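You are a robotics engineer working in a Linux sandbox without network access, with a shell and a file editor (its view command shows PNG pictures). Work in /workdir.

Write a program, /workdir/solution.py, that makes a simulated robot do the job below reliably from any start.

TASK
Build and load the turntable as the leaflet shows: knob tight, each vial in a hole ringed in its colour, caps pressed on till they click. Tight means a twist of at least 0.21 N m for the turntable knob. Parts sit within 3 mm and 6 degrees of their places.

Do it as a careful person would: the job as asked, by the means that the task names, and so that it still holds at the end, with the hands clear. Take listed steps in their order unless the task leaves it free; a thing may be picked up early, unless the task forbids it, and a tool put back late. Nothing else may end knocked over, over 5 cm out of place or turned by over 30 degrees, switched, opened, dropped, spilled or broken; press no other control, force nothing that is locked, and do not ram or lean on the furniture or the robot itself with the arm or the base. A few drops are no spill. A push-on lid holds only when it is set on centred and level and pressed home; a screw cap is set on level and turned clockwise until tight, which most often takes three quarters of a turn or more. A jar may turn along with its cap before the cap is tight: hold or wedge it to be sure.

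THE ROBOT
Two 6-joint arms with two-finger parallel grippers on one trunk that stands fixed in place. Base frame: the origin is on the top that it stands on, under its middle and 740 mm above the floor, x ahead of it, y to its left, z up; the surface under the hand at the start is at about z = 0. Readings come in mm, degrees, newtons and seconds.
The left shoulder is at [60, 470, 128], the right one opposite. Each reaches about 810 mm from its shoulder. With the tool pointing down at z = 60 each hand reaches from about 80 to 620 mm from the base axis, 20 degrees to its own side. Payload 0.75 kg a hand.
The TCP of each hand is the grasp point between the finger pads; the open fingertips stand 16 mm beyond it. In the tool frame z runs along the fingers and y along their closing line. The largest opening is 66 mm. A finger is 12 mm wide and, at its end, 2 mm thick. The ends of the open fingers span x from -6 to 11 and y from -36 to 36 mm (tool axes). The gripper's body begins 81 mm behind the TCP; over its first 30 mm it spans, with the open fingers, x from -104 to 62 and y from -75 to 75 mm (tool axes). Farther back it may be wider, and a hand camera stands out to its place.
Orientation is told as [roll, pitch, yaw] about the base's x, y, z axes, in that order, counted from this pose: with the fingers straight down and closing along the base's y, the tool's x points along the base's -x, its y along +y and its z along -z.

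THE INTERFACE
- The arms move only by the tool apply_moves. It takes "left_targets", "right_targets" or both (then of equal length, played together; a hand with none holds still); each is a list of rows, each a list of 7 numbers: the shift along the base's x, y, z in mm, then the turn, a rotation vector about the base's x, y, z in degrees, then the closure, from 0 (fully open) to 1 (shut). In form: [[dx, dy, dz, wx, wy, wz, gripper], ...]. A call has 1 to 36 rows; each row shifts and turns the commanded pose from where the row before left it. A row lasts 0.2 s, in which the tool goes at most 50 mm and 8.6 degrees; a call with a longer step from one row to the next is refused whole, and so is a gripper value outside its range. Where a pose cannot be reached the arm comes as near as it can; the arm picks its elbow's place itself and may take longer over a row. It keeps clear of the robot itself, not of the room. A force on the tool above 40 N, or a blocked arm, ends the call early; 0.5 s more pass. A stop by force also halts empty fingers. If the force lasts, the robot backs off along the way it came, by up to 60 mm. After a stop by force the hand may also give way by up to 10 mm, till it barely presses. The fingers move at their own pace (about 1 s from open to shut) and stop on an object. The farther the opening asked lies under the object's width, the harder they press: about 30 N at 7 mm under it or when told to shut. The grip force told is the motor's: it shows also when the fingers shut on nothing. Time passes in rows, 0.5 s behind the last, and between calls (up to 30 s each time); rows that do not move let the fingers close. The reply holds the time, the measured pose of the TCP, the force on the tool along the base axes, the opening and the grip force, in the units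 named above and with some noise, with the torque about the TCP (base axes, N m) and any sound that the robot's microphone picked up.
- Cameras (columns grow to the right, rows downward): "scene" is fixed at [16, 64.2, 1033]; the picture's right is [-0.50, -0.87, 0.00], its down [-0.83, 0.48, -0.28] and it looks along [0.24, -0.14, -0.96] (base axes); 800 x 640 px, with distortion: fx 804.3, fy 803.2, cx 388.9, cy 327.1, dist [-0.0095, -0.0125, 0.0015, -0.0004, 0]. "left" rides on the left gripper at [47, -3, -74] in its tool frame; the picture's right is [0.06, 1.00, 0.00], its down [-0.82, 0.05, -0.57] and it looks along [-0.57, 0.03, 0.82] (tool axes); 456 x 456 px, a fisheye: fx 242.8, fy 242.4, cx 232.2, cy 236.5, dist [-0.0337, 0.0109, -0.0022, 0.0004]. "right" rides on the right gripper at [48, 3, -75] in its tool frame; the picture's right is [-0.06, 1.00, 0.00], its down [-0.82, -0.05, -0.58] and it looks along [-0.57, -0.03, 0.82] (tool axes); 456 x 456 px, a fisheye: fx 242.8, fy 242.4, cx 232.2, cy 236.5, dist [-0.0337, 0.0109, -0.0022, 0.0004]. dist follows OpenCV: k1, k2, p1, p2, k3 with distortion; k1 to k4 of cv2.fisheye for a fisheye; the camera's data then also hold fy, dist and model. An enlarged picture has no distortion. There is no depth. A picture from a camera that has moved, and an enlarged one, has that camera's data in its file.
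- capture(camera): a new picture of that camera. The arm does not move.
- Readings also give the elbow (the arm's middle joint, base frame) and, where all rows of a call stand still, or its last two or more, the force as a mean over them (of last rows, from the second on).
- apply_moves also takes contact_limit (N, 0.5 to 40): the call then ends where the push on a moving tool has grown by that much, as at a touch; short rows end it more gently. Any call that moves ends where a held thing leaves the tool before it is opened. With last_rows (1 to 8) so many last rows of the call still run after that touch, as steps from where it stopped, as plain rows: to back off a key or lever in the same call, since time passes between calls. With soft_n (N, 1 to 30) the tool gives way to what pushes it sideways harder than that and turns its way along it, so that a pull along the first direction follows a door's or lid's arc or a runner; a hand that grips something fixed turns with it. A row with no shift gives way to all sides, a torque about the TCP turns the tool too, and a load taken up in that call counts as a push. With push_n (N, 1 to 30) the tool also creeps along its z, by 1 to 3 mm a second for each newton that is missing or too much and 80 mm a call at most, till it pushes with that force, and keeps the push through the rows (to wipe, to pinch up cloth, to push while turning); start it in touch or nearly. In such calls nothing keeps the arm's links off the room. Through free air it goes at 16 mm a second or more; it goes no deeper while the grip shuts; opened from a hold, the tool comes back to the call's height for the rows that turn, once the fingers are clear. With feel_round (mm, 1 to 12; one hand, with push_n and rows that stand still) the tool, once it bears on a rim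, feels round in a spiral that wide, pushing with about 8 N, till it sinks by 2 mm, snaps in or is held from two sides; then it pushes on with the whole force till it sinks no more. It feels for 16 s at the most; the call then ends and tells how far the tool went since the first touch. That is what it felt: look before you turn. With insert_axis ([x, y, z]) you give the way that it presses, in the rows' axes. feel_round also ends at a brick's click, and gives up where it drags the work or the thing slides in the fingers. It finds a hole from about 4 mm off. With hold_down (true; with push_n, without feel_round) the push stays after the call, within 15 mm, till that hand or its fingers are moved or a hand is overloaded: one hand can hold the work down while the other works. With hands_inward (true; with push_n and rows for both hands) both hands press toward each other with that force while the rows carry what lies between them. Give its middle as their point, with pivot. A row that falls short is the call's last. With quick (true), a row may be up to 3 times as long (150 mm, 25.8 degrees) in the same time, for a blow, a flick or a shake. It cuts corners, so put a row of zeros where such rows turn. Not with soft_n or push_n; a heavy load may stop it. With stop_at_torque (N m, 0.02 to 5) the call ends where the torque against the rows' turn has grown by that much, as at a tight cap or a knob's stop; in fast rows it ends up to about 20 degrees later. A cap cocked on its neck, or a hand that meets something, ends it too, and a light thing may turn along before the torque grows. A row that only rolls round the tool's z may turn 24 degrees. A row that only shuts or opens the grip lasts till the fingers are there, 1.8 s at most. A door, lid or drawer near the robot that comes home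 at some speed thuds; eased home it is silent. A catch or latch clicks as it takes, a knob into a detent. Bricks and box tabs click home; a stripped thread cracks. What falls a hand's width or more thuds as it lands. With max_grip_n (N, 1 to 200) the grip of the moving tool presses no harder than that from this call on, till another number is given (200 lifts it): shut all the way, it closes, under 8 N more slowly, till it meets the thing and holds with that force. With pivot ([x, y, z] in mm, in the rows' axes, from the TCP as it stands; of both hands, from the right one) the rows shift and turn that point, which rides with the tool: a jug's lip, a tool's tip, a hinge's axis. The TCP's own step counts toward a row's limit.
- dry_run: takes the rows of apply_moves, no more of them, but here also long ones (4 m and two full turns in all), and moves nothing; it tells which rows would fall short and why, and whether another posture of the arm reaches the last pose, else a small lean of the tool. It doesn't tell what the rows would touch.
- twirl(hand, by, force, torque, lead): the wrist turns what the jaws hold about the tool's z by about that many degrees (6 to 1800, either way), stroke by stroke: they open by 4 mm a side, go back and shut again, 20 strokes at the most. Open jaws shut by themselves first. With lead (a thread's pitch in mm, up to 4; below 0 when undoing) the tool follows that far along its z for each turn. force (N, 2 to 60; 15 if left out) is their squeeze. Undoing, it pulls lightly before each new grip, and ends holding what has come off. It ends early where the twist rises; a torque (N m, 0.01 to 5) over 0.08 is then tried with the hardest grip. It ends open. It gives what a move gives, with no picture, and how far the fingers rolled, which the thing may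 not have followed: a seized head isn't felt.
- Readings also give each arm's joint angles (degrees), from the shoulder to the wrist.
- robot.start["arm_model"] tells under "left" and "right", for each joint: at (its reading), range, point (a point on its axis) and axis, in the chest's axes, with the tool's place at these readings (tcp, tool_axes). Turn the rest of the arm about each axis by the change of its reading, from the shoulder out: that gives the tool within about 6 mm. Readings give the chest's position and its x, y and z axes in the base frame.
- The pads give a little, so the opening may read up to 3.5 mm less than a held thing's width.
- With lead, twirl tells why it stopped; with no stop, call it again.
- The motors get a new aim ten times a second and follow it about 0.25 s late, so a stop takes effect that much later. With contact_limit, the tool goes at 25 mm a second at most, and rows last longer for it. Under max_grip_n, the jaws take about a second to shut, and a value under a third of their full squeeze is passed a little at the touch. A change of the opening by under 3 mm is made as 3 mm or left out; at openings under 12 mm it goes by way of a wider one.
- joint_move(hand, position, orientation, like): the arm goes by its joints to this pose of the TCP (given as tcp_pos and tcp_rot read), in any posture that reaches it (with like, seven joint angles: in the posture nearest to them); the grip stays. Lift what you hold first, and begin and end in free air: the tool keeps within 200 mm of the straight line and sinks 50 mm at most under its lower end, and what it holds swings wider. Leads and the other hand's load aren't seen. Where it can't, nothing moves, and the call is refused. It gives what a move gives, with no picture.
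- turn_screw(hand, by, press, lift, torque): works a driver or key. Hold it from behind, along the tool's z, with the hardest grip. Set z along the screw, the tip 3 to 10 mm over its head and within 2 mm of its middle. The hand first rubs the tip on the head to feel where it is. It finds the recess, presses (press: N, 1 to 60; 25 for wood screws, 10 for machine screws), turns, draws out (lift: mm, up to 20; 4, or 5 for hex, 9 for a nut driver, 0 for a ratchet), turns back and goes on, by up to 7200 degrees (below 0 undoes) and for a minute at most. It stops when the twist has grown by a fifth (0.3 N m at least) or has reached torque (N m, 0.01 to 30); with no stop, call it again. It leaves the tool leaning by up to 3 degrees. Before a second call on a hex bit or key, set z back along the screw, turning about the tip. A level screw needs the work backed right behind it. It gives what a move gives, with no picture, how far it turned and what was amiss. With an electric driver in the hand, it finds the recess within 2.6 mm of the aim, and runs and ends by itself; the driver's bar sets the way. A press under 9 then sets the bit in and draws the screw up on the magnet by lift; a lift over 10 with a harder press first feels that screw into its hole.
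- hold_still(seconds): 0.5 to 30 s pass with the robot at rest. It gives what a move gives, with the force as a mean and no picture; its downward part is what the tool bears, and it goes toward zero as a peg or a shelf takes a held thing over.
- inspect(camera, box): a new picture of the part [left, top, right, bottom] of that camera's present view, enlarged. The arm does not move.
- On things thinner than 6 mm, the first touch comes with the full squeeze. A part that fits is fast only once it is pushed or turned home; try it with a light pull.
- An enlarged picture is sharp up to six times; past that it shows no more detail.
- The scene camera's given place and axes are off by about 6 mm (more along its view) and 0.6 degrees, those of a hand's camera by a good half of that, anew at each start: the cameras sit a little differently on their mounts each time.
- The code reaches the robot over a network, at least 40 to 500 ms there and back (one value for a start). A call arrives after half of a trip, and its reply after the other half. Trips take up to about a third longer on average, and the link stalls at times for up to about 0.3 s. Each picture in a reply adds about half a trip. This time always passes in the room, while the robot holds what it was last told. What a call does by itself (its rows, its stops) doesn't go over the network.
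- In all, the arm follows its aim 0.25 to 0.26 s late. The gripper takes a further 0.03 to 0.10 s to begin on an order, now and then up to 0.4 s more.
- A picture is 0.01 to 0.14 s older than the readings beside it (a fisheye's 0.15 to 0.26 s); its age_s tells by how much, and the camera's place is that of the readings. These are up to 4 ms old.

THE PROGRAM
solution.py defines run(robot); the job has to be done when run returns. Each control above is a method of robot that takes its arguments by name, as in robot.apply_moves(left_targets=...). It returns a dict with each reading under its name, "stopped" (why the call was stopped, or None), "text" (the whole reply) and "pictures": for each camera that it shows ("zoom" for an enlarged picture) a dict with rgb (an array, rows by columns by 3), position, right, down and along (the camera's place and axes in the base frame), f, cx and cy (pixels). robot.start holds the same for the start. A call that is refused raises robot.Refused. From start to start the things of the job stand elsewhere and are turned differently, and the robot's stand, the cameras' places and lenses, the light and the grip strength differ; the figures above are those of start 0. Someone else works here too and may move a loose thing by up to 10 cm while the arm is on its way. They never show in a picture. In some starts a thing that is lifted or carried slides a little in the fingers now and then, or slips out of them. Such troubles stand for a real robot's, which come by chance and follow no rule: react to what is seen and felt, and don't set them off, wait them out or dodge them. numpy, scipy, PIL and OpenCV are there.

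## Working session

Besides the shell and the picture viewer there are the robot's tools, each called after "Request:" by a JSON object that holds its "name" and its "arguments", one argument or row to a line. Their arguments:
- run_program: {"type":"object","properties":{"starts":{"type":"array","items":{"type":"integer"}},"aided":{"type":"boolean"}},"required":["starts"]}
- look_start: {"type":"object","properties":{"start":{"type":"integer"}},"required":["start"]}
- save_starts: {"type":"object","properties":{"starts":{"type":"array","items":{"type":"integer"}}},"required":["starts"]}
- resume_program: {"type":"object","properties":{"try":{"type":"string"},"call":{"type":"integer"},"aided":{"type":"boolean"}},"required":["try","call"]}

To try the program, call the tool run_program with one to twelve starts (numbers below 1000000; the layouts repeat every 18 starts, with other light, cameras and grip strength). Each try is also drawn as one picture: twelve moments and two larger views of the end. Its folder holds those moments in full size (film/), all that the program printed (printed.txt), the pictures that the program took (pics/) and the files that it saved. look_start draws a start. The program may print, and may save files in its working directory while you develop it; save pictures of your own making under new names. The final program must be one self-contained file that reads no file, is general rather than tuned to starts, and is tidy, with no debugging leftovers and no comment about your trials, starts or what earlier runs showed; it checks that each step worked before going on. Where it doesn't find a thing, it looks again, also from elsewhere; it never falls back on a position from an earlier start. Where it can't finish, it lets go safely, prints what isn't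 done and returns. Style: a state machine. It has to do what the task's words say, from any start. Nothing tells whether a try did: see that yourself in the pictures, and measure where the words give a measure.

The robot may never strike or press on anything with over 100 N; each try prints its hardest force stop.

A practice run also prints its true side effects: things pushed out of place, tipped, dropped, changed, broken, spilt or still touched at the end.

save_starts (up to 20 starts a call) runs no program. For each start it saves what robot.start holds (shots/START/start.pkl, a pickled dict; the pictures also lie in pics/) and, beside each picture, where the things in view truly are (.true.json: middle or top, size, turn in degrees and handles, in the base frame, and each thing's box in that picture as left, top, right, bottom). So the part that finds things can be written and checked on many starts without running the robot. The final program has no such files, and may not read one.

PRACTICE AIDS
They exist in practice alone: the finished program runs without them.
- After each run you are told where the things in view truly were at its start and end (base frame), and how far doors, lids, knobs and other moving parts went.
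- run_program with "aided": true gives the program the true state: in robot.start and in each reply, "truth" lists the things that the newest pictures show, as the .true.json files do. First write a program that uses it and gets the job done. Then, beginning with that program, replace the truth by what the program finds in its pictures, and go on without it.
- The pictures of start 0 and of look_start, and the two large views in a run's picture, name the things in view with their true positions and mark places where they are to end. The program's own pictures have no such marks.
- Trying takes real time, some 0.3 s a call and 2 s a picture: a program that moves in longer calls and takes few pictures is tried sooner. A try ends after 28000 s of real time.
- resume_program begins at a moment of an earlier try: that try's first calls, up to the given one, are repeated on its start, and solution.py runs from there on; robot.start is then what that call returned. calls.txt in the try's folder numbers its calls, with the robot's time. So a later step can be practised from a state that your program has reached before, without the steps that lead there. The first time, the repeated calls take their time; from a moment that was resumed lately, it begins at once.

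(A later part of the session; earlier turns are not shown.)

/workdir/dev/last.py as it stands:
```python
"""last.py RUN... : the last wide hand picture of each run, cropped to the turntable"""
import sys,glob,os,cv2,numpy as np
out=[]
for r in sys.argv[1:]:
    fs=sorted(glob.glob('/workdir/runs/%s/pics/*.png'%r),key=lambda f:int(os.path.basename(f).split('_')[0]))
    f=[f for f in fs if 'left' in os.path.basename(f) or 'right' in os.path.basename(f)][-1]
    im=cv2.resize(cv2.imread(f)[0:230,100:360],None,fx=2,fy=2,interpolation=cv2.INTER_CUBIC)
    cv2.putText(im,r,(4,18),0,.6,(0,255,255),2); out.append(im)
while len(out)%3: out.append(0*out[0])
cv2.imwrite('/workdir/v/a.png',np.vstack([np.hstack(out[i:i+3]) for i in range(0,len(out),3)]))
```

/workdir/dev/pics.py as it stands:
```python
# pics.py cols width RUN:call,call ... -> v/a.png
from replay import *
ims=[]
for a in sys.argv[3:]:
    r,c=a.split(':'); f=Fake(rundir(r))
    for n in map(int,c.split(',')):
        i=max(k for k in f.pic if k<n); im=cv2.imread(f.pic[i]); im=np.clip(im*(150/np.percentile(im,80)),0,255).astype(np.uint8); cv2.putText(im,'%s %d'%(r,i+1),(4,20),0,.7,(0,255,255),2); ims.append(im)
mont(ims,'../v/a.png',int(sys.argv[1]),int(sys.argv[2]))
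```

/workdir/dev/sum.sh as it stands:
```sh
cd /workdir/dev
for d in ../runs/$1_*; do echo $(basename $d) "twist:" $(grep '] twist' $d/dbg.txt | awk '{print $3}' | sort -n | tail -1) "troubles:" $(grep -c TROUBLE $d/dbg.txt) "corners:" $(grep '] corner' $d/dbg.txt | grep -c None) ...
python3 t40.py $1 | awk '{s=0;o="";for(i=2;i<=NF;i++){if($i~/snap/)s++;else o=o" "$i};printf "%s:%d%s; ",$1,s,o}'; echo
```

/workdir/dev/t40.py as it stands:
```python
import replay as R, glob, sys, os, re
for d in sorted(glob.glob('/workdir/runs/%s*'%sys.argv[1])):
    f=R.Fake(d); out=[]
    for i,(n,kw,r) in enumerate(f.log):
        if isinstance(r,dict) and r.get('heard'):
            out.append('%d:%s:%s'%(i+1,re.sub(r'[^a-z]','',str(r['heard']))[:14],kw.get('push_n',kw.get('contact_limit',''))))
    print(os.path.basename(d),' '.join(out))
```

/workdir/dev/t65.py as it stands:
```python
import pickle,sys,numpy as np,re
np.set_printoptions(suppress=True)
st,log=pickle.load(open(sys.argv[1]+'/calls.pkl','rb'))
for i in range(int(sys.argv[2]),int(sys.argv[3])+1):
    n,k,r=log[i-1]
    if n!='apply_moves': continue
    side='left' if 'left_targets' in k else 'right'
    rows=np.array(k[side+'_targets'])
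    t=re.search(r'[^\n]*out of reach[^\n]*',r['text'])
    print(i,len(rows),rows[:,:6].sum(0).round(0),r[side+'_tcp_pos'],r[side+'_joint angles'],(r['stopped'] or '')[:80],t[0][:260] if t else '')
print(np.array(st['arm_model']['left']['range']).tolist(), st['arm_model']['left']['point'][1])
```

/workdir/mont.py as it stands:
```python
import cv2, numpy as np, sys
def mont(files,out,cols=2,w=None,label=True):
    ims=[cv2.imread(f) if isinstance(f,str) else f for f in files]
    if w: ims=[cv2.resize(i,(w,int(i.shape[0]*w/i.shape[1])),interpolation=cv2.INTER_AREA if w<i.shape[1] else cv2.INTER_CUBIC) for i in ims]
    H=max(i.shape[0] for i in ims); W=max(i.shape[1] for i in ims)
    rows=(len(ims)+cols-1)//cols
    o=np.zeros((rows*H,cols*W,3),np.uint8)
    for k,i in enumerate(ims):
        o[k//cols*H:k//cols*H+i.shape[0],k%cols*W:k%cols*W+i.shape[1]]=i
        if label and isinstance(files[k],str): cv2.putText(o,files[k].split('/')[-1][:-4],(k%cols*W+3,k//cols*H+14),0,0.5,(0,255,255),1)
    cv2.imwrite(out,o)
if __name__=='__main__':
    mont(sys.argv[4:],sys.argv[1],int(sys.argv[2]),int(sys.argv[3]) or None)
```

Request:
{"name": "run_program", "arguments": {
  "starts": [133,134,135,136,137,138,139,140,141,142,143,144]
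}}

```text
start 133: the program ran to its end; ended at 1213 s after 632 calls; force stops 0; side effects: none; picture: runs/064_start133/film.png
truly, at the start (base frame, mm): turntable base middle [272.0, -77.0, 35.0], turned -98.0 degrees; brass spacer middle [145.0, -89.0, 8.0], turned -69.0 degrees; brass spacer middle [400.0, 5.0, 8.0], turned 17.0 degrees; brass spacer middle [220.0, 54.0, 8.0], turned -113.0 degrees; hole plate middle [346.0, 261.0, 9.0], turned -3.0 degrees; blue banded vial middle [244.0, -419.0, 23.0], turned 33.0 degrees; orange banded vial middle [410.0, -64.0, 23.0], turned 107.0 degrees; green banded vial middle [117.0, -217.0, 23.0], turned -95.0 degrees; orange banded vial middle [285.0, -210.0, 23.0], turned -83.0 degrees; green banded vial middle [74.0, -311.0, 23.0], turned 132.0 degrees; blue banded vial middle [211.0, -353.0, 23.0], turned 166.0 degrees; turntable knob middle [144.0, 239.0, 8.0], turned 87.0 degrees; snap cap middle [80.0, 45.0, 6.0], turned -168.0 degrees; snap cap middle [182.0, -225.0, 6.0], turned 121.0 degrees; snap cap middle [184.0, -441.0, 6.0], turned -65.0 degrees; snap cap middle [467.0, -315.0, 6.0], turned -29.0 degrees
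truly, at the end (base frame, mm): turntable base middle [272.0, -78.0, 35.0], turned -98.0 degrees; hole plate middle [272.0, -78.0, 49.0], turned -98.0 degrees; blue banded vial middle [322.0, -41.0, 47.0], turned 84.0 degrees; orange banded vial middle [309.0, -128.0, 47.0], turned 104.0 degrees; green banded vial middle [264.0, -139.0, 47.0], turned -102.0 degrees; orange banded vial middle [222.0, -116.0, 47.0], turned -76.0 degrees; green banded vial middle [334.0, -87.0, 47.0], turned 51.0 degrees; blue banded vial middle [211.0, -69.0, 47.0], turned -172.0 degrees; turntable knob middle [272.0, -78.0, 66.0], turned 57.0 degrees; snap cap middle [334.0, -87.0, 67.0], turned -176.0 degrees; snap cap middle [211.0, -69.0, 67.0], turned 129.0 degrees; snap cap middle [322.0, -41.0, 67.0], turned -13.0 degrees; snap cap middle [309.0, -128.0, 68.0], turned 8.0 degrees; snap cap middle [222.0, -115.0, 68.0], turned 76.0 degrees; snap cap middle [263.0, -139.0, 68.0], turned -83.0 degrees; black indicator electrode middle [321.0, 460.0, 56.0], turned -90.0 degrees
The turntable is built and loaded.
calls 632 real 739

start 134: the program ran to its end; ended at 1418 s after 707 calls; force stops 0; side effects: none; picture: runs/064_start134/film.png
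truly, at the start (base frame, mm): turntable base middle [350.0, -49.0, 35.0], turned -91.0 degrees; brass spacer middle [301.0, -243.0, 8.0], turned -44.0 degrees; brass spacer middle [388.0, 60.0, 8.0], turned -51.0 degrees; brass spacer middle [411.0, 104.0, 8.0], turned -122.0 degrees; hole plate middle [289.0, 264.0, 9.0], turned -14.0 degrees; blue banded vial middle [487.0, -61.0, 23.0], turned -156.0 degrees; orange banded vial middle [62.0, -310.0, 23.0], turned -57.0 degrees; green banded vial middle [482.0, -203.0, 23.0], turned -92.0 degrees; orange banded vial middle [48.0, -243.0, 23.0], turned 77.0 degrees; green banded vial middle [207.0, -272.0, 23.0], turned -82.0 degrees; blue banded vial middle [215.0, 76.0, 23.0], turned -56.0 degrees; turntable knob middle [130.0, 91.0, 8.0], turned 80.0 degrees; snap cap middle [285.0, -178.0, 6.0], turned -51.0 degrees; snap cap middle [303.0, -423.0, 6.0], turned -87.0 degrees; snap cap middle [112.0, -86.0, 6.0], turned 58.0 degrees; snap cap middle [463.0, 83.0, 6.0], turned -137.0 degrees
truly, at the end (base frame, mm): turntable base middle [350.0, -49.0, 35.0], turned -91.0 degrees; hole plate middle [350.0, -49.0, 49.0], turned -90.0 degrees; blue banded vial middle [395.0, -5.0, 47.0], turned -170.0 degrees; orange banded vial middle [394.0, -94.0, 47.0], turned -86.0 degrees; green banded vial middle [412.0, -50.0, 47.0], turned -76.0 degrees; orange banded vial middle [306.0, -93.0, 47.0], turned 62.0 degrees; green banded vial middle [351.0, -111.0, 47.0], turned -80.0 degrees; blue banded vial middle [289.0, -49.0, 47.0], turned -69.0 degrees; turntable knob middle [350.0, -49.0, 66.0], turned 30.0 degrees; snap cap middle [306.0, -93.0, 67.0], turned -50.0 degrees; snap cap middle [413.0, -50.0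, 68.0], turned -59.0 degrees; snap cap middle [394.0, -94.0, 67.0], turned 23.0 degrees; snap cap middle [351.0, -111.0, 67.0], turned -152.0 degrees; snap cap middle [395.0, -5.0, 68.0], turned 31.0 degrees; snap cap middle [289.0, -49.0, 67.0], turned 117.0 degrees; gas inlet tube middle [371.0, 470.0, 54.0], turned -90.0 degrees
check_cap: the vial in hole 3 leans
fetch: the cap is not where it was
The turntable is built and loaded.
calls 707 real 825

start 135: the program ran to its end; ended at 1289 s after 667 calls; force stops 0; side effects: none; picture: runs/064_start135/film.png
truly, at the start (base frame, mm): turntable base middle [310.0, -17.0, 35.0], turned 104.0 degrees; brass spacer middle [115.0, 60.0, 8.0], turned -151.0 degrees; brass spacer middle [121.0, 112.0, 8.0], turned 144.0 degrees; brass spacer middle [118.0, -52.0, 8.0], turned -78.0 degrees; hole plate middle [359.0, 244.0, 9.0], turned 88.0 degrees; blue banded vial middle [475.0, 53.0, 23.0], turned -123.0 degrees; orange banded vial middle [446.0, 107.0, 23.0], turned 168.0 degrees; green banded vial middle [378.0, -424.0, 23.0], turned -108.0 degrees; orange banded vial middle [150.0, -160.0, 23.0], turned 129.0 degrees; green banded vial middle [156.0, -116.0, 23.0], turned 141.0 degrees; blue banded vial middle [311.0, -201.0, 23.0], turned -4.0 degrees; turntable knob middle [232.0, 135.0, 8.0], turned -147.0 degrees; snap cap middle [261.0, -374.0, 6.0], turned -57.0 degrees; snap cap middle [556.0, -245.0, 6.0], turned -51.0 degrees; snap cap middle [318.0, -251.0, 6.0], turned 137.0 degrees; snap cap middle [156.0, -247.0, 6.0], turned -27.0 degrees
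truly, at the end (base frame, mm): turntable base middle [310.0, -17.0, 35.0], turned 104.0 degrees; brass spacer middle [277.0, -25.0, 32.0], turned 169.0 degrees; hole plate middle [310.0, -18.0, 49.0], turned 104.0 degrees; blue banded vial middle [370.0, -3.0, 47.0], turned -139.0 degrees; orange banded vial middle [343.0, 36.0, 47.0], turned 121.0 degrees; green banded vial middle [250.0, -33.0, 47.0], turned -80.0 degrees; orange banded vial middle [258.0, 14.0, 47.0], turned 128.0 degrees; green banded vial middle [296.0, 42.0, 47.0], turned 154.0 degrees; blue banded vial middle [279.0, -71.0, 47.0], turned -4.0 degrees; turntable knob middle [310.0, -17.0, 66.0], turned -168.0 degrees; snap cap middle [250.0, -33.0, 67.0], turned -12.0 degrees; snap cap middle [279.0, -70.0, 68.0], turned -8.0 degrees; snap cap middle [370.0, -3.0, 67.0], turned 151.0 degrees; snap cap middle [296.0, 42.0, 68.0], turned -31.0 degrees; snap cap middle [343.0, 36.0, 67.0], turned -83.0 degrees; snap cap middle [258.0, 14.0, 67.0], turned -73.0 degrees
The turntable is built and loaded.
calls 667 real 770

start 136: the program ran to its end; ended at 1260 s after 690 calls; force stops 0; side effects: none; picture: runs/064_start136/film.png
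truly, at the start (base frame, mm): turntable base middle [350.0, -136.0, 35.0], turned -98.0 degrees; brass spacer middle [217.0, 118.0, 8.0], turned 108.0 degrees; brass spacer middle [83.0, 27.0, 8.0], turned 3.0 degrees; brass spacer middle [271.0, 87.0, 8.0], turned -177.0 degrees; hole plate middle [405.0, 126.0, 9.0], turned -98.0 degrees; blue banded vial middle [578.0, -331.0, 23.0], turned 143.0 degrees; orange banded vial middle [156.0, -157.0, 23.0], turned 77.0 degrees; green banded vial middle [307.0, -400.0, 23.0], turned 154.0 degrees; orange banded vial middle [301.0, -476.0, 23.0], turned -63.0 degrees; green banded vial middle [322.0, -295.0, 23.0], turned -120.0 degrees; blue banded vial middle [491.0, -39.0, 23.0], turned -51.0 degrees; turntable knob middle [246.0, 33.0, 8.0], turned -140.0 degrees; snap cap middle [255.0, -318.0, 6.0], turned -80.0 degrees; snap cap middle [516.0, -403.0, 6.0], turned 93.0 degrees; snap cap middle [206.0, -269.0, 6.0], turned -141.0 degrees; snap cap middle [251.0, -432.0, 6.0], turned -144.0 degrees
truly, at the end (base frame, mm): turntable base middle [344.0, -140.0, 35.0], turned -98.0 degrees; brass spacer middle [337.0, -107.0, 32.0], turned 2.0 degrees; brass spacer middle [328.0, -170.0, 32.0], turned 165.0 degrees; hole plate middle [344.0, -141.0, 49.0], turned -98.0 degrees; blue banded vial middle [393.0, -104.0, 47.0], turned 128.0 degrees; orange banded vial middle [294.0, -178.0, 47.0], turned 69.0 degrees; green banded vial middle [405.0, -150.0, 47.0], turned 161.0 degrees; orange banded vial middle [381.0, -191.0, 47.0], turned -27.0 degrees; green banded vial middle [335.0, -202.0, 47.0], turned -83.0 degrees; blue banded vial middle [282.0, -132.0, 47.0], turned -44.0 degrees; turntable knob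 middle [344.0, -140.0, 66.0], turned 175.0 degrees; snap cap middle [335.0, -202.0, 67.0], turned -72.0 degrees; snap cap middle [381.0, -191.0, 67.0], turned 115.0 degrees; snap cap middle [294.0, -178.0, 67.0], turned -150.0 degrees; snap cap middle [405.0, -150.0, 68.0], turned -107.0 degrees; snap cap middle [393.0, -104.0, 67.0], turned -179.0 degrees
fetch: the plate is not where it was
place: the hole plate does not go in
fetch: the plate is not where it was
The turntable is built and loaded.
calls 690 real 825

start 137: the program ran to its end; ended at 1295 s after 696 calls; force stops 0; side effects: none; picture: runs/064_start137/film.png
truly, at the start (base frame, mm): turntable base middle [274.0, -37.0, 35.0], turned 7.0 degrees; brass spacer middle [95.0, -52.0, 8.0], turned -152.0 degrees; brass spacer middle [416.0, -20.0, 8.0], turned 121.0 degrees; brass spacer middle [96.0, 305.0, 8.0], turned 142.0 degrees; hole plate middle [366.0, 192.0, 9.0], turned -59.0 degrees; blue banded vial middle [416.0, -142.0, 23.0], turned -85.0 degrees; orange banded vial middle [189.0, -335.0, 23.0], turned 62.0 degrees; green banded vial middle [554.0, -229.0, 23.0], turned -1.0 degrees; orange banded vial middle [270.0, -301.0, 23.0], turned 24.0 degrees; green banded vial middle [112.0, -108.0, 23.0], turned -104.0 degrees; blue banded vial middle [330.0, -375.0, 23.0], turned 28.0 degrees; turntable knob middle [123.0, 42.0, 8.0], turned -136.0 degrees; snap cap middle [563.0, -343.0, 6.0], turned 11.0 degrees; snap cap middle [277.0, -227.0, 6.0], turned -44.0 degrees; snap cap middle [457.0, -14.0, 6.0], turned 88.0 degrees; snap cap middle [320.0, -256.0, 6.0], turned -179.0 degrees
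truly, at the end (base frame, mm): turntable base middle [273.0, -36.0, 35.0], turned 6.0 degrees; brass spacer middle [270.0, -2.0, 32.0], turned -80.0 degrees; hole plate middle [274.0, -35.0, 49.0], turned 6.0 degrees; blue banded vial middle [280.0, -97.0, 47.0], turned -65.0 degrees; orange banded vial middle [313.0, 13.0, 47.0], turned 82.0 degrees; green banded vial middle [267.0, 27.0, 47.0], turned 55.0 degrees; orange banded vial middle [322.0, -74.0, 47.0], turned 49.0 degrees; green banded vial middle [335.0, -29.0, 47.0], turned -144.0 degrees; blue banded vial middle [225.0, 4.0, 47.0], turned 63.0 degrees; turntable knob middle [273.0, -36.0, 66.0], turned -137.0 degrees; snap cap middle [225.0, 4.0, 68.0], turned 77.0 degrees; snap cap middle [335.0, -30.0, 68.0], turned -38.0 degrees; snap cap middle [322.0, -74.0, 68.0], turned 107.0 degrees; snap cap middle [313.0, 13.0, 67.0], turned -154.0 degrees; snap cap middle [280.0, -97.0, 67.0], turned -23.0 degrees; snap cap middle [267.0, 27.0, 67.0], turned 18.0 degrees
fetch: the orange is not where it was
fetch: the cap is not where it was
The turntable is built and loaded.
calls 696 real 791

start 138: the program ran to its end; ended at 1199 s after 660 calls; force stops 0; side effects: none; picture: runs/064_start138/film.png
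truly, at the start (base frame, mm): turntable base middle [355.0, 5.0, 35.0], turned 124.0 degrees; brass spacer middle [209.0, 82.0, 8.0], turned -38.0 degrees; brass spacer middle [321.0, -244.0, 8.0], turned -63.0 degrees; brass spacer middle [76.0, 218.0, 8.0], turned 166.0 degrees; hole plate middle [379.0, 230.0, 9.0], turned 172.0 degrees; blue banded vial middle [305.0, -306.0, 23.0], turned 32.0 degrees; orange banded vial middle [307.0, -381.0, 23.0], turned 6.0 degrees; green banded vial middle [260.0, -225.0, 23.0], turned -74.0 degrees; orange banded vial middle [366.0, -436.0, 23.0], turned 30.0 degrees; green banded vial middle [418.0, -358.0, 23.0], turned 62.0 degrees; blue banded vial middle [146.0, -137.0, 23.0], turned 170.0 degrees; turntable knob middle [193.0, 184.0, 8.0], turned 133.0 degrees; snap cap middle [543.0, -293.0, 6.0], turned -149.0 degrees; snap cap middle [428.0, -143.0, 6.0], turned -58.0 degrees; snap cap middle [160.0, -256.0, 6.0], turned -148.0 degrees; snap cap middle [170.0, -25.0, 6.0], turned 99.0 degrees
truly, at the end (base frame, mm): turntable base middle [355.0, 5.0, 35.0], turned 124.0 degrees; brass spacer middle [326.0, -14.0, 32.0], turned -81.0 degrees; hole plate middle [355.0, 5.0, 49.0], turned 123.0 degrees; blue banded vial middle [342.0, -56.0, 47.0], turned 63.0 degrees; orange banded vial middle [367.0, 65.0, 47.0], turned 52.0 degrees; green banded vial middle [321.0, 57.0, 47.0], turned -9.0 degrees; orange banded vial middle [294.0, 17.0, 47.0], turned 93.0 degrees; green banded vial middle [303.0, -30.0, 47.0], turned 66.0 degrees; blue banded vial middle [407.0, 39.0, 47.0], turned 145.0 degrees; turntable knob middle [355.0, 5.0, 66.0], turned 117.0 degrees; snap cap middle [303.0, -30.0, 67.0],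 turned -101.0 degrees; snap cap middle [407.0, 39.0, 67.0], turned -100.0 degrees; snap cap middle [321.0, 57.0, 67.0], turned -140.0 degrees; snap cap middle [367.0, 65.0, 67.0], turned 116.0 degrees; snap cap middle [294.0, 17.0, 67.0], turned -88.0 degrees; snap cap middle [342.0, -56.0, 67.0], turned 121.0 degrees
The turntable is built and loaded.
calls 660 real 736

start 139: the program ran to its end; ended at 1526 s after 650 calls; force stops 0; side effects: none; picture: runs/064_start139/film.png
truly, at the start (base frame, mm): turntable base middle [288.0, -28.0, 35.0], turned -17.0 degrees; brass spacer middle [135.0, -19.0, 8.0], turned 109.0 degrees; brass spacer middle [428.0, -2.0, 8.0], turned -146.0 degrees; brass spacer middle [148.0, -95.0, 8.0], turned -46.0 degrees; hole plate middle [238.0, 296.0, 9.0], turned -118.0 degrees; blue banded vial middle [157.0, -161.0, 23.0], turned -45.0 degrees; orange banded vial middle [194.0, -404.0, 23.0], turned -100.0 degrees; green banded vial middle [443.0, -138.0, 23.0], turned 129.0 degrees; orange banded vial middle [200.0, -360.0, 23.0], turned -140.0 degrees; green banded vial middle [441.0, -216.0, 23.0], turned 76.0 degrees; blue banded vial middle [199.0, -228.0, 23.0], turned -67.0 degrees; turntable knob middle [201.0, 145.0, 8.0], turned -65.0 degrees; snap cap middle [250.0, 106.0, 6.0], turned 98.0 degrees; snap cap middle [404.0, -367.0, 6.0], turned 81.0 degrees; snap cap middle [249.0, -326.0, 6.0], turned -150.0 degrees; snap cap middle [-18.0, -255.0, 6.0], turned -94.0 degrees
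truly, at the end (base frame, mm): turntable base middle [288.0, -28.0, 35.0], turned -18.0 degrees; brass spacer middle [254.0, -29.0, 32.0], turned -104.0 degrees; hole plate middle [289.0, -28.0, 49.0], turned -18.0 degrees; blue banded vial middle [270.0, -87.0, 47.0], turned -66.0 degrees; orange banded vial middle [344.0, 1.0, 47.0], turned 2.0 degrees; green banded vial middle [348.0, -46.0, 47.0], turned 125.0 degrees; orange banded vial middle [318.0, -82.0, 47.0], turned -135.0 degrees; green banded vial middle [308.0, 32.0, 47.0], turned 101.0 degrees; blue banded vial middle [260.0, 27.0, 47.0], turned -38.0 degrees; turntable knob middle [288.0, -28.0, 66.0], turned -87.0 degrees; snap cap middle [270.0, -87.0, 68.0], turned 96.0 degrees; snap cap middle [344.0, 1.0, 67.0], turned 137.0 degrees; snap cap middle [348.0, -46.0, 67.0], turned -125.0 degrees; snap cap middle [260.0, 27.0, 67.0], turned -127.0 degrees; snap cap middle [308.0, 32.0, 67.0], turned 169.0 degrees; snap cap middle [318.0, -82.0, 67.0], turned -10.0 degrees
The turntable is built and loaded.
calls 650 real 831

start 140: the program ran to its end; ended at 1212 s after 653 calls; force stops 0; side effects: none; picture: runs/064_start140/film.png
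truly, at the start (base frame, mm): turntable base middle [281.0, 36.0, 35.0], turned -100.0 degrees; brass spacer middle [114.0, 142.0, 8.0], turned 61.0 degrees; brass spacer middle [218.0, 168.0, 8.0], turned -156.0 degrees; brass spacer middle [406.0, 108.0, 8.0], turned 89.0 degrees; hole plate middle [249.0, 293.0, 9.0], turned 98.0 degrees; blue banded vial middle [321.0, -85.0, 23.0], turned -1.0 degrees; orange banded vial middle [261.0, -232.0, 23.0], turned 169.0 degrees; green banded vial middle [209.0, -191.0, 23.0], turned -105.0 degrees; orange banded vial middle [464.0, -319.0, 23.0], turned -80.0 degrees; green banded vial middle [70.0, -211.0, 23.0], turned -169.0 degrees; blue banded vial middle [108.0, -147.0, 23.0], turned -140.0 degrees; turntable knob middle [131.0, 61.0, 8.0], turned 51.0 degrees; snap cap middle [422.0, 156.0, 6.0], turned -94.0 degrees; snap cap middle [262.0, -189.0, 6.0], turned -167.0 degrees; snap cap middle [284.0, -288.0, 6.0], turned 70.0 degrees; snap cap middle [451.0, -265.0, 6.0], turned -20.0 degrees
truly, at the end (base frame, mm): turntable base middle [281.0, 36.0, 35.0], turned -101.0 degrees; hole plate middle [281.0, 36.0, 49.0], turned -101.0 degrees; blue banded vial middle [220.0, 47.0, 47.0], turned 4.0 degrees; orange banded vial middle [230.0, 1.0, 47.0], turned -171.0 degrees; green banded vial middle [269.0, -25.0, 47.0], turned -100.0 degrees; orange banded vial middle [316.0, -15.0, 47.0], turned -46.0 degrees; green banded vial middle [342.0, 25.0, 47.0], turned 120.0 degrees; blue banded vial middle [333.0, 71.0, 47.0], turned -138.0 degrees; turntable knob middle [281.0, 36.0, 66.0], turned 19.0 degrees; snap cap middle [316.0, -15.0, 67.0], turned -105.0 degrees; snap cap middle [230.0, 1.0,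 67.0], turned -163.0 degrees; snap cap middle [342.0, 25.0, 67.0], turned 101.0 degrees; snap cap middle [333.0, 71.0, 67.0], turned 30.0 degrees; snap cap middle [269.0, -25.0, 67.0], turned -35.0 degrees; snap cap middle [220.0, 47.0, 67.0], turned -156.0 degrees; gas inlet tube middle [321.0, 520.0, 54.0], turned -90.0 degrees
The turntable is built and loaded.
calls 653 real 742

start 141: the program ran to its end; ended at 1373 s after 629 calls; force stops 0; side effects: none; picture: runs/064_start141/film.png
truly, at the start (base frame, mm): turntable base middle [316.0, -166.0, 35.0], turned 178.0 degrees; brass spacer middle [50.0, -119.0, 8.0], turned 76.0 degrees; brass spacer middle [137.0, 56.0, 8.0], turned -8.0 degrees; brass spacer middle [112.0, 213.0, 8.0], turned -125.0 degrees; hole plate middle [344.0, 53.0, 9.0], turned -21.0 degrees; blue banded vial middle [466.0, -365.0, 23.0], turned 23.0 degrees; orange banded vial middle [445.0, -461.0, 23.0], turned -14.0 degrees; green banded vial middle [93.0, -283.0, 23.0], turned -111.0 degrees; orange banded vial middle [205.0, -408.0, 23.0], turned -104.0 degrees; green banded vial middle [158.0, -50.0, 23.0], turned -24.0 degrees; blue banded vial middle [219.0, -479.0, 23.0], turned 43.0 degrees; turntable knob middle [174.0, -149.0, 8.0], turned -135.0 degrees; snap cap middle [182.0, 42.0, 6.0], turned -95.0 degrees; snap cap middle [129.0, -229.0, 6.0], turned 114.0 degrees; snap cap middle [265.0, -409.0, 6.0], turned 3.0 degrees; snap cap middle [515.0, -369.0, 6.0], turned -75.0 degrees
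truly, at the end (base frame, mm): turntable base middle [316.0, -166.0, 35.0], turned 178.0 degrees; brass spacer middle [285.0, -154.0, 32.0], turned 16.0 degrees; brass spacer middle [315.0, -201.0, 32.0], turned -11.0 degrees; brass spacer middle [349.0, -155.0, 32.0], turned -29.0 degrees; hole plate middle [316.0, -166.0, 49.0], turned 178.0 degrees; blue banded vial middle [319.0, -104.0, 47.0], turned 65.0 degrees; orange banded vial middle [271.0, -208.0, 47.0], turned 59.0 degrees; green banded vial middle [314.0, -228.0, 47.0], turned -146.0 degrees; orange banded vial middle [274.0, -121.0, 47.0], turned -92.0 degrees; green banded vial middle [255.0, -163.0, 47.0], turned -43.0 degrees; blue banded vial middle [358.0, -212.0, 47.0], turned 88.0 degrees; turntable knob middle [316.0, -166.0, 66.0], turned -177.0 degrees; snap cap middle [319.0, -104.0, 67.0], turned -102.0 degrees; snap cap middle [274.0, -121.0, 68.0], turned 96.0 degrees; snap cap middle [271.0, -208.0, 67.0], turned 43.0 degrees; snap cap middle [358.0, -212.0, 68.0], turned -64.0 degrees
The turntable is built and loaded.
calls 629 real 782

start 142: the program ran to its end; ended at 1310 s after 671 calls; force stops 0; side effects: none; picture: runs/064_start142/film.png
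truly, at the start (base frame, mm): turntable base middle [305.0, -109.0, 35.0], turned -90.0 degrees; brass spacer middle [414.0, -154.0, 8.0], turned -25.0 degrees; brass spacer middle [79.0, 109.0, 8.0], turned 109.0 degrees; brass spacer middle [453.0, 37.0, 8.0], turned -113.0 degrees; hole plate middle [357.0, 221.0, 9.0], turned -52.0 degrees; blue banded vial middle [479.0, -455.0, 23.0], turned 178.0 degrees; orange banded vial middle [494.0, -242.0, 23.0], turned -138.0 degrees; green banded vial middle [566.0, -344.0, 23.0], turned -73.0 degrees; orange banded vial middle [181.0, -171.0, 23.0], turned 111.0 degrees; green banded vial middle [316.0, -283.0, 23.0], turned 142.0 degrees; blue banded vial middle [499.0, 15.0, 23.0], turned 22.0 degrees; turntable knob middle [177.0, 76.0, 8.0], turned 141.0 degrees; snap cap middle [406.0, -442.0, 6.0], turned 119.0 degrees; snap cap middle [210.0, -292.0, 6.0], turned -145.0 degrees; snap cap middle [486.0, -71.0, 6.0], turned -122.0 degrees; snap cap middle [100.0, -149.0, 6.0], turned 176.0 degrees
truly, at the end (base frame, mm): turntable base middle [305.0, -109.0, 35.0], turned -89.0 degrees; hole plate middle [305.0, -109.0, 49.0], turned -89.0 degrees; blue banded vial middle [348.0, -65.0, 47.0], turned -120.0 degrees; orange banded vial middle [350.0, -153.0, 47.0], turned -162.0 degrees; green banded vial middle [367.0, -108.0, 47.0], turned -105.0 degrees; orange banded vial middle [262.0, -155.0, 47.0], turned 109.0 degrees; green banded vial middle [306.0, -171.0, 47.0], turned -174.0 degrees; blue banded vial middle [243.0, -111.0, 47.0], turned -6.0 degrees; turntable knob middle [305.0, -109.0, 66.0], turned 109.0 degrees; snap cap middle [348.0, -65.0, 67.0], turned 164.0 degrees; snap cap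 middle [262.0, -155.0, 68.0], turned -131.0 degrees; snap cap middle [306.0, -171.0, 67.0], turned -118.0 degrees; snap cap middle [243.0, -110.0, 68.0], turned -171.0 degrees; snap cap middle [350.0, -153.0, 67.0], turned -77.0 degrees; snap cap middle [367.0, -108.0, 67.0], turned 12.0 degrees; black indicator electrode middle [371.0, 460.0, 56.0], turned -90.0 degrees
fetch: the plate is not where it was
fetch: the plate slipped out of the fingers
The turntable is built and loaded.
calls 671 real 779

start 143: the program ran to its end; ended at 1091 s after 639 calls; force stops 0; side effects: none; picture: runs/064_start143/film.png
truly, at the start (base frame, mm): turntable base middle [334.0, -139.0, 35.0], turned -80.0 degrees; brass spacer middle [145.0, -58.0, 8.0], turned 158.0 degrees; brass spacer middle [479.0, -48.0, 8.0], turned -24.0 degrees; brass spacer middle [184.0, -4.0, 8.0], turned -116.0 degrees; hole plate middle [305.0, 121.0, 9.0], turned -89.0 degrees; blue banded vial middle [302.0, -531.0, 23.0], turned -178.0 degrees; orange banded vial middle [261.0, -281.0, 23.0], turned -23.0 degrees; green banded vial middle [327.0, -358.0, 23.0], turned 79.0 degrees; orange banded vial middle [188.0, -265.0, 23.0], turned 63.0 degrees; green banded vial middle [189.0, -168.0, 23.0], turned -29.0 degrees; blue banded vial middle [189.0, -457.0, 23.0], turned -135.0 degrees; turntable knob middle [202.0, -80.0, 8.0], turned -143.0 degrees; snap cap middle [577.0, -397.0, 6.0], turned 115.0 degrees; snap cap middle [538.0, -483.0, 6.0], turned 77.0 degrees; snap cap middle [281.0, -405.0, 6.0], turned 81.0 degrees; snap cap middle [463.0, -480.0, 6.0], turned -122.0 degrees
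truly, at the end (base frame, mm): turntable base middle [334.0, -139.0, 35.0], turned -80.0 degrees; hole plate middle [335.0, -139.0, 49.0], turned -80.0 degrees; blue banded vial middle [371.0, -88.0, 47.0], turned -123.0 degrees; orange banded vial middle [300.0, -189.0, 47.0], turned -28.0 degrees; green banded vial middle [396.0, -128.0, 47.0], turned 89.0 degrees; orange banded vial middle [385.0, -175.0, 47.0], turned 42.0 degrees; green banded vial middle [345.0, -200.0, 47.0], turned -35.0 degrees; blue banded vial middle [274.0, -150.0, 47.0], turned -80.0 degrees; turntable knob middle [334.0, -139.0, 66.0], turned 176.0 degrees; snap cap middle [385.0, -175.0, 67.0], turned 141.0 degrees; snap cap middle [371.0, -88.0, 68.0], turned 130.0 degrees; snap cap middle [345.0, -200.0, 68.0], turned 106.0 degrees; snap cap middle [396.0, -128.0, 67.0], turned -80.0 degrees; snap cap middle [300.0, -189.0, 67.0], turned -68.0 degrees; snap cap middle [274.0, -150.0, 68.0], turned -138.0 degrees; black indicator electrode middle [371.0, 410.0, 56.0], turned -90.0 degrees
The turntable is built and loaded.
calls 639 real 699

start 144: the program ran to its end; ended at 1289 s after 653 calls; force stops 0; side effects: none; picture: runs/064_start144/film.png
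truly, at the start (base frame, mm): turntable base middle [352.0, -14.0, 35.0], turned -102.0 degrees; brass spacer middle [212.0, 227.0, 8.0], turned -121.0 degrees; brass spacer middle [219.0, 154.0, 8.0], turned -11.0 degrees; brass spacer middle [89.0, -3.0, 8.0], turned -9.0 degrees; hole plate middle [357.0, 211.0, 9.0], turned 168.0 degrees; blue banded vial middle [481.0, -348.0, 23.0], turned -125.0 degrees; orange banded vial middle [186.0, -111.0, 23.0], turned -65.0 degrees; green banded vial middle [99.0, -313.0, 23.0], turned 150.0 degrees; orange banded vial middle [187.0, -183.0, 23.0], turned 112.0 degrees; green banded vial middle [255.0, -219.0, 23.0], turned 102.0 degrees; blue banded vial middle [203.0, -375.0, 23.0], turned 137.0 degrees; turntable knob middle [211.0, 77.0, 8.0], turned 159.0 degrees; snap cap middle [224.0, -268.0, 6.0], turned -34.0 degrees; snap cap middle [143.0, -297.0, 6.0], turned -138.0 degrees; snap cap middle [322.0, -450.0, 6.0], turned -2.0 degrees; snap cap middle [63.0, -65.0, 6.0], turned -33.0 degrees
truly, at the end (base frame, mm): turntable base middle [352.0, -14.0, 35.0], turned -102.0 degrees; hole plate middle [352.0, -14.0, 49.0], turned -102.0 degrees; blue banded vial middle [404.0, 20.0, 47.0], turned -74.0 degrees; orange banded vial middle [300.0, -48.0, 47.0], turned -74.0 degrees; green banded vial middle [412.0, -26.0, 47.0], turned 32.0 degrees; orange banded vial middle [385.0, -65.0, 47.0], turned 99.0 degrees; green banded vial middle [338.0, -74.0, 47.0], turned 103.0 degrees; blue banded vial middle [292.0, 0.0, 47.0], turned 169.0 degrees; turntable knob middle [352.0, -14.0, 66.0], turned 123.0 degrees; snap cap middle [300.0, -48.0, 67.0], turned -14.0 degrees; snap cap middle [338.0, -74.0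, 67.0], turned -153.0 degrees; snap cap middle [412.0, -26.0, 68.0], turned 45.0 degrees; snap cap middle [385.0, -65.0, 67.0], turned -76.0 degrees; snap cap middle [292.0, -1.0, 68.0], turned -141.0 degrees; snap cap middle [404.0, 20.0, 68.0], turned 89.0 degrees; black indicator electrode middle [321.0, 460.0, 56.0], turned -90.0 degrees
The turntable is built and loaded.
calls 653 real 760
```

```bash
cd /workdir; sh dev/sum.sh 064; echo; grep -v "examine\|align\|settle" runs/064_start136/dbg.txt | sed -n '/== hole plate/,/== knob/p' | cut -c1-170 | head -90; cd dev; python3 last.py 064_start141 064_start136 064_start134
```

```text
064_start133 twist: 0.40 troubles: 0 corners: 0/2 3116222
064_start134 twist: 0.35 troubles: 2 corners: 0/2 3116222
064_start135 twist: 0.35 troubles: 0 corners: 0/2 3116222
064_start136 twist: 0.36 troubles: 3 corners: 0/2 3116222
064_start137 twist: 0.43 troubles: 2 corners: 0/2 3116223
064_start138 twist: 0.40 troubles: 0 corners: 0/2 2116222
064_start139 twist: 0.36 troubles: 0 corners: 0/2 3116222
064_start140 twist: 0.38 troubles: 0 corners: 0/2 3116222
064_start141 twist: 0.41 troubles: 0 corners: 0/2 3116222
064_start142 twist: 0.36 troubles: 2 corners: 0/2 3116222
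064_start143 twist: 0.37 troubles: 0 corners: 0/2 3116222
064_start144 twist: 0.37 troubles: 0 corners: 0/2 3116222
064_start133:6; 064_start134:6; 064_start135:6; 064_start136:6; 064_start137:6; 064_start138:6; 064_start139:6; 064_start140:6; 064_start141:6; 064_start142:6; 064_start143:6; 064_start144:6; 

[143] == hole plate right 34.0 2.95 [413.6 125.1   0.0]
[145] turntable [ 1.0  0.5 -2.3] [-0.7  0.3 -0.3] 0.92 146
[147] locate plate [ 1.6 -0.0 -0.2] 0.03 254
[147] TROUBLE the plate is not where it was   
[147] state recover
[149] state search
[149] search 0 ['plate'] [413.6 125.1   0.0]
[152] lost plate 0 (array([387.8,  50.9,  -0.9]), np.float64(0.08974690612541765), np.float64(0.9124087591240876), 274)
[152] == hole plate right 19.0 1.35 [387.8  50.9  -0.9]
[155] turntable [-0.4 -1.0  1.1] [0.1 0.0 0.2] 0.98 146
[157] locate plate [0.9 0.9 1.3] 0.88 266
[161] gripped 29.2 32.8
[164] under 31 44 0 74
[166] hold [ 1.0 -0.4 -0.8] [-0.3 -0.5  0.2] 0.08 184
[172] entry [-1.2  0.1 29.7]  [-2.4 -2.0  5.2]
[173] bear 7 [-1.9 -1.1 29.6]  [-1.5 -1.8  8.0] 
[174] bear 8 [ 0.0 -0.7  8.5] stopped in row 4: it sank and bears again, or is held from two sides [-0.3  0.4  1.2] 
[177] hold [0.2 0.0 0.5] [-0.2  0.0  1.0] 0.04 182
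[181] entry [-1.2 -0.4 29.7]  [-3.0 -2.0  4.9]
[182] bear 7 [-1.3 -0.6 29.7]  [-2.2 -2.0  7.4] 
[183] bear 8 [ 0.2 -0.9  8.5] stopped in row 4: it sank and bears again, or is held from two sides [-0.7 -1.2  1.5] 
[186] hold [ 1.1  0.2 -0.5] [ 0.5 -1.8  1.2] 0.07 189
[192] entry [ 1.3  0.7 27.2]  [ 0.4  0.6 -0.4]
[193] bear 7 [ 0.3 -1.1  8.6]  [-1.1  0.6  7.5] 
[194] bear 8 [ 1.8 -0.9  8.4]  [-3.4 -7.9  8.7] 
[197] hold [ 0.1  0.2 -0.1] [-0.4  1.7 -0.5] 0.0 182
[200] entry [ 0.9  0.8 25.1]  [-1.3 -1.4 -0.2]
[201] bear 7 [ 1.2 -0.6  8.3]  [-1.7 -1.9  5.4] 
[202] bear 8 [2.5 0.8 8.6]  [9.7 5.6 5.5] 
[205] hold [0.3 0.1 0.8] [ 0.0 -0.1  0.0] 0.04 183
[210] entry [-0.2  0.7 29.2]  [-2.7 -3.5  8.5]
[211] bear 7 [-0.3  0.5 29.2]  [-2.0 -1.6  5.4] 
[212] bear 8 [ 0.4 -3.1 29.2]  [-0.1  4.7  9.0] 
[213] TROUBLE the hole plate does not go in   
[213] state recover
[214] state put_aside
[216] hold [ 1.0 -0.1  0.1] [-0.3 -1.6  0.1] 0.03 182
[218] stood [ 1.8  2.0 -0.1] 0.5
[220] == hole plate right 0.0 0.03 [156.8 -43.0   0.0]
[222] turntable [-7.3 -4.8  0.6] [0.4 0.1 0.2] 0.98 137
[224] locate plate [-0.8  1.4  0.0] 0.04 252
[224] TROUBLE the plate is not where it was   
[224] state recover
[226] state search
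[226] search 0 ['plate'] [156.8 -43.0   0.0]
[228] lost plate 0 (array([160.9, -46.8,   0.7]), np.float64(0.22167451298520346), np.float64(0.9306569343065694), 274)
[228] == hole plate right 0.0 0.05 [160.9 -46.8   0.7]
[230] turntable [ 0.1  0.1 -0.0] [-0.1 -0.0 -0.1] 1.0 146
[232] locate plate [-1.6  1.2  0.4] 0.9 250
[237] gripped 28.8 33.4
[240] under 14 14 0 84
[242] hold [0.6 0.0 0.3] [0.1 0.0 0.1] 0.92 186
[245] entry [ 0.4 -0.2 26.7]  [1.0 1.3 0.4]
[246] bear 7 [-0.1 -0.8  0.6]  [-0.8  0.2  7.2] 
[248] == knob right 0.0 0.0 [256.1  32.1   0.0]
```

View /workdir/v/a.png

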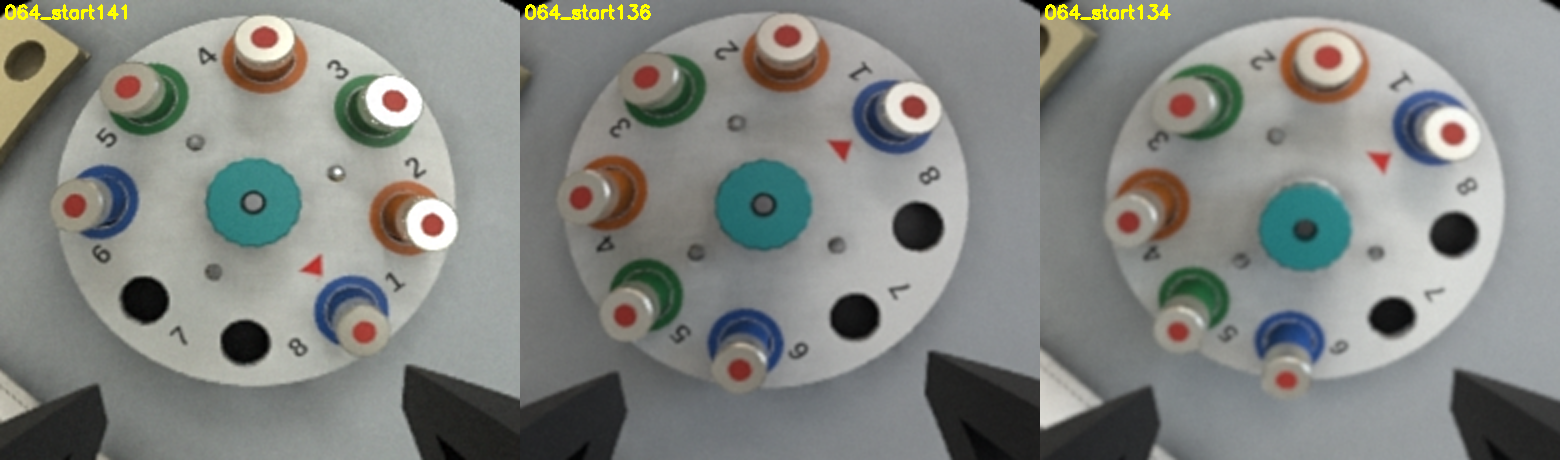

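```bash
cd /workdir; python3 dev/t65.py runs/064_start136 156 167 | cut -c1-200; ls runs/064_start136/pics | sed -n '1,400p' | awk -F_ '$1>=155 && $1<=180' | grep png | tr '\n' ' '; cd dev; python3 pics.py 4 390 064_start136:157,164,166,216
```

```text
156 10 [ 31. 187. -84.  -0.  -1.   5.] [382.4, 44.9, 66.8] [62.3, 48.0, 0.0, 47.4, -14.1, 71.9, 45.2]  
158 4 [  2.   3. -12.  -0.  -0.   0.] [383.9, 47.0, 53.2] [62.3, 49.6, 0.0, 47.0, -14.3, 71.1, 45.5]  
159 12 [ -2.  -3. -32.  -1.   0.   0.] [383.3, 45.7, 26.0] [62.4, 50.8, 0.0, 50.0, -14.9, 67.4, 46.5]  
160 6 [ 0.  1. -5.  0. -0.  0.] [383.4, 47.2, 21.9] [62.4, 51.2, 0.0, 50.1, -14.8, 66.7, 46.6]  
161 1 [0. 0. 0. 0. 0. 0.] [383.7, 48.4, 22.5] [62.4, 51.1, 0.0, 50.2, -14.9, 66.2, 46.5]  
162 11 [ 0.  2. 67.  2. -1.  0.] [382.5, 46.9, 61.7] [62.4, 49.6, 0.0, 45.3, -14.0, 73.2, 44.7]  
163 14 [ -27. -193.   33.   -1.   -0.   -1.] [356.2, -143.4, 114.3] [52.9, 9.8, 0.0, 101.8, -14.0, 54.3, 40.4]  
165 6 [ -2.   2. -18.  -1.   1.   0.] [354.8, -142.0, 105.4] [53.1, 10.5, 0.0, 102.4, -14.1, 53.3, 40.9]  
167 6 [ 2. -0. -7.  1. -1.  0.] [355.1, -140.3, 98.1] [53.1, 10.9, 0.0, 103.7, -14.1, 50.7, 40.9]  
[[-175.0, 175.0], [-104.0, 70.0], [0.0, 0.0], [2.0, 178.0], [-175.0, 175.0], [-105.0, 126.0], [-175.0, 175.0]] [60.0, 470.0, 0.0]
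160_right.png 163_right.png 164_zoom.png 172_right.png 173_zoom.png 175_right.png 177_right.png 
```

View /workdir/v/a.png

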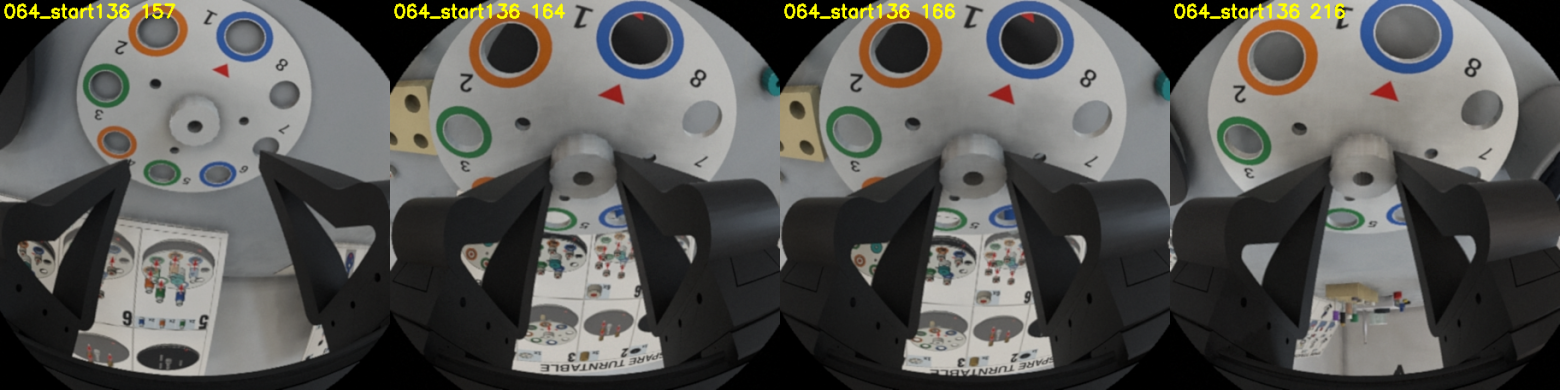

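```bash
cd /workdir/dev; cat pics.py | head -30; ls ../runs/064_start136/snap | sort -n | sed -n '20,45p' | tr '\n' ' '; ls t6*.py t7*.py 2>/dev/null; grep -l "persistent_load\|_U(" *.py
```

```text
# pics.py cols width RUN:call,call ... -> v/a.png
from replay import *
ims=[]
for a in sys.argv[3:]:
    r,c=a.split(':'); f=Fake(rundir(r))
    for n in map(int,c.split(',')):
        i=max(k for k in f.pic if k<n); im=cv2.imread(f.pic[i]); im=np.clip(im*(150/np.percentile(im,80)),0,255).astype(np.uint8); cv2.putText(im,'%s %d'%(r,i+1),(4,20),0,.7,(0,255,255),2); ims.append(im)
mont(ims,'../v/a.png',int(sys.argv[1]),int(sys.argv[2]))
143_fill.pkl 147_recover.pkl 149_choose.pkl 149_search.pkl 152_choose.pkl 152_fetch.pkl 162_place.pkl 213_recover.pkl 214_put_aside.pkl 220_choose.pkl 220_fetch.pkl 224_recover.pkl 226_choose.pkl 226_search.pkl 228_choose.pkl 228_fetch.pkl 238_place.pkl 248_choose.pkl 248_fetch.pkl 248_fill.pkl 257_place.pkl 267_turn_knob.pkl 272_check_knob.pkl 277_turn_knob.pkl 282_check_knob.pkl 285_turn_knob.pkl t6.py
t60.py
t61.py
t62.py
t63.py
t64.py
t65.py
t66.py
t67.py
t68.py
t69.py
t7.py
harness.py
replay.py
t23.py
t41.py
t51.py
```

```bash
cd /workdir; grep -h "\] hold" runs/05[6-9]_*/dbg.txt runs/06*/dbg.txt | awk '{print $(NF-1), $NF}' | awk '$1<=0.5{b++} {n++} END{print n,b}'; grep "\] hold" runs/05[6-9]_*/dbg.txt runs/06*/dbg.txt | awk '$(NF-1)<=0.5' | cut -c1-120 | head -40
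```

```text
945 9
runs/057_start101/dbg.txt:[417] hold [ 0.4 -0.1 -0.3] [ 0.1 -1.0 -0.0] 0.4 47
runs/057_start101/dbg.txt:[429] hold [ 0.9 -0.4  0.9] [-0.1 -0.3  0.0] 0.49 43
runs/058_start109/dbg.txt:[390] hold [-2.0  0.2  0.7] [-0.7  3.2  0.0] 0.5 38
runs/064_start136/dbg.txt:[166] hold [ 1.0 -0.4 -0.8] [-0.3 -0.5  0.2] 0.08 184
runs/064_start136/dbg.txt:[177] hold [0.2 0.0 0.5] [-0.2  0.0  1.0] 0.04 182
runs/064_start136/dbg.txt:[186] hold [ 1.1  0.2 -0.5] [ 0.5 -1.8  1.2] 0.07 189
runs/064_start136/dbg.txt:[197] hold [ 0.1  0.2 -0.1] [-0.4  1.7 -0.5] 0.0 182
runs/064_start136/dbg.txt:[205] hold [0.3 0.1 0.8] [ 0.0 -0.1  0.0] 0.04 183
runs/064_start136/dbg.txt:[216] hold [ 1.0 -0.1  0.1] [-0.3 -1.6  0.1] 0.03 182
```

```bash
cd /workdir/dev; cat replay.py; cat t69.py | head -30
```

```text
"""replay logged replies through the current code: replay(run_dir, extra_files, hook)"""
import glob,pickle,sys,os,cv2,numpy as np
sys.path.insert(0,'/workdir')
from mont import mont
class Done(BaseException): pass
class Fake:
    class Refused(Exception): pass
    def __init__(s,d):
        s.d=d; s.start,s.log=pickle.load(open(d+'/calls.pkl','rb')); s.i=0; s.stop=10**9
        s.pics=sorted((f for f in glob.glob(d+'/pics/*.png') if not os.path.basename(f).startswith('000_')),key=lambda f:int(os.path.basename(f).split('_')[0]))
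        s.pic={}; k=len(s.pics)-sum(isinstance(r,dict) and bool(r['pictures']) for n,kw,r in s.log)
        for i,(n,kw,r) in enumerate(s.log):
            if isinstance(r,dict) and r['pictures']: s.pic[i]=s.pics[k]; k+=1
    def reply(s,i):
        r=s.log[i][2]
        if isinstance(r,str): raise s.Refused(r)
        r=dict(r); r['pictures']={k:dict(p,rgb=cv2.imread(s.pic[i])[...,::-1].copy()) for k,p in r['pictures'].items()}
        return r
    def __getattr__(s,n):
        def g(**k):
            if s.i>=min(len(s.log),s.stop): raise Done
            if s.log[s.i][0]!=n: print('DIVERGED at',s.i,n,s.log[s.i][0]); raise Done
            s.i+=1; return s.reply(s.i-1)
        return g
def rundir(n): return sorted(glob.glob('/workdir/runs/*%s'%n))[-1]
def module(files=(),frozen=None):
    G={'__name__':'sol'}; import types; m=types.ModuleType('sol'); sys.modules['sol']=m; G=m.__dict__
    for f in ([frozen] if frozen else sorted(glob.glob('/workdir/src/[a-y]_*.py'))+list(files)+['/workdir/dev/harness.py']): exec(compile(open(f).read(),f,'exec'),G)
    G['_Proxy'].echo=True
    return m
def play(m,d,stop=10**9,echo=False):
    f=Fake(d); f.stop=stop; m._Proxy.log.clear(); m._DBG.clear()
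    if not echo: m.dbg=lambda *a:None
    try: m.run(f)
    except Done: pass
    return f
def truth(d):
    s=int(d.split('start')[-1])%18; T={}
    for f in glob.glob('/workdir/shots/%d/pics/*.true.json'%s):
        import json; j=json.load(open(f)); j=j if isinstance(j,list) else j.get('things',j)
        for t in j: T[(t['name'],tuple(t['centre']))]=t
    return T
def snap(m,run,name):
    f=Fake(rundir(run)); u=m._U(open(sorted(glob.glob(f.d+'/snap/%s*.pkl'%name))[0],'rb')); u.robot=m._Proxy(f); return u.load()
from replay import *
m=module(); np.set_printoptions(precision=0,suppress=True,linewidth=200)
im=np.full((900,1200,3),255,np.uint8)
def px(p): return (int(520-p[1]),int(750-p[0]))
for p in m.TABLE: cv2.circle(im,px(p),1,(150,150,150),-1)
col=dict(spacer=(0,150,200),plate=(0,0,0),knob=(160,160,0),cap=(0,0,255))
seen=set()
for d in sorted(glob.glob('/workdir/runs/0[56]*_start*')):
    s=int(d.split('start')[-1])%18
    fs=sorted(glob.glob(d+'/snap/*_choose.pkl'),key=lambda f:int(os.path.basename(f).split('_')[0]))
    if s in seen or not fs or not os.path.exists(d+'/snap/0_find_discs.pkl'): continue
    seen.add(s); j=snap(m,d.split('/')[-1],os.path.basename(fs[0])[:-4]); w=j.world
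    for p in w.parts: cv2.circle(im,px(p.pose.p),82 if p.kind=='plate' and 0 else 5,col.get(p.kind,(0,160,0)),-1)
    cv2.circle(im,px(w.base.p),7,(255,0,255),2)
    cv2.line(im,px(w.leaflet([0,213,0])),px(w.leaflet([0,-213,0])),(200,120,0))
    for a in j.arms: cv2.circle(im,px(a.chain.shoulder),100,(0,0,0))
    print(s,len(w.parts),end='; ')
cv2.circle(im,px([0,0]),44,(0,0,0)); cv2.imwrite('../v/a.png',im)
```

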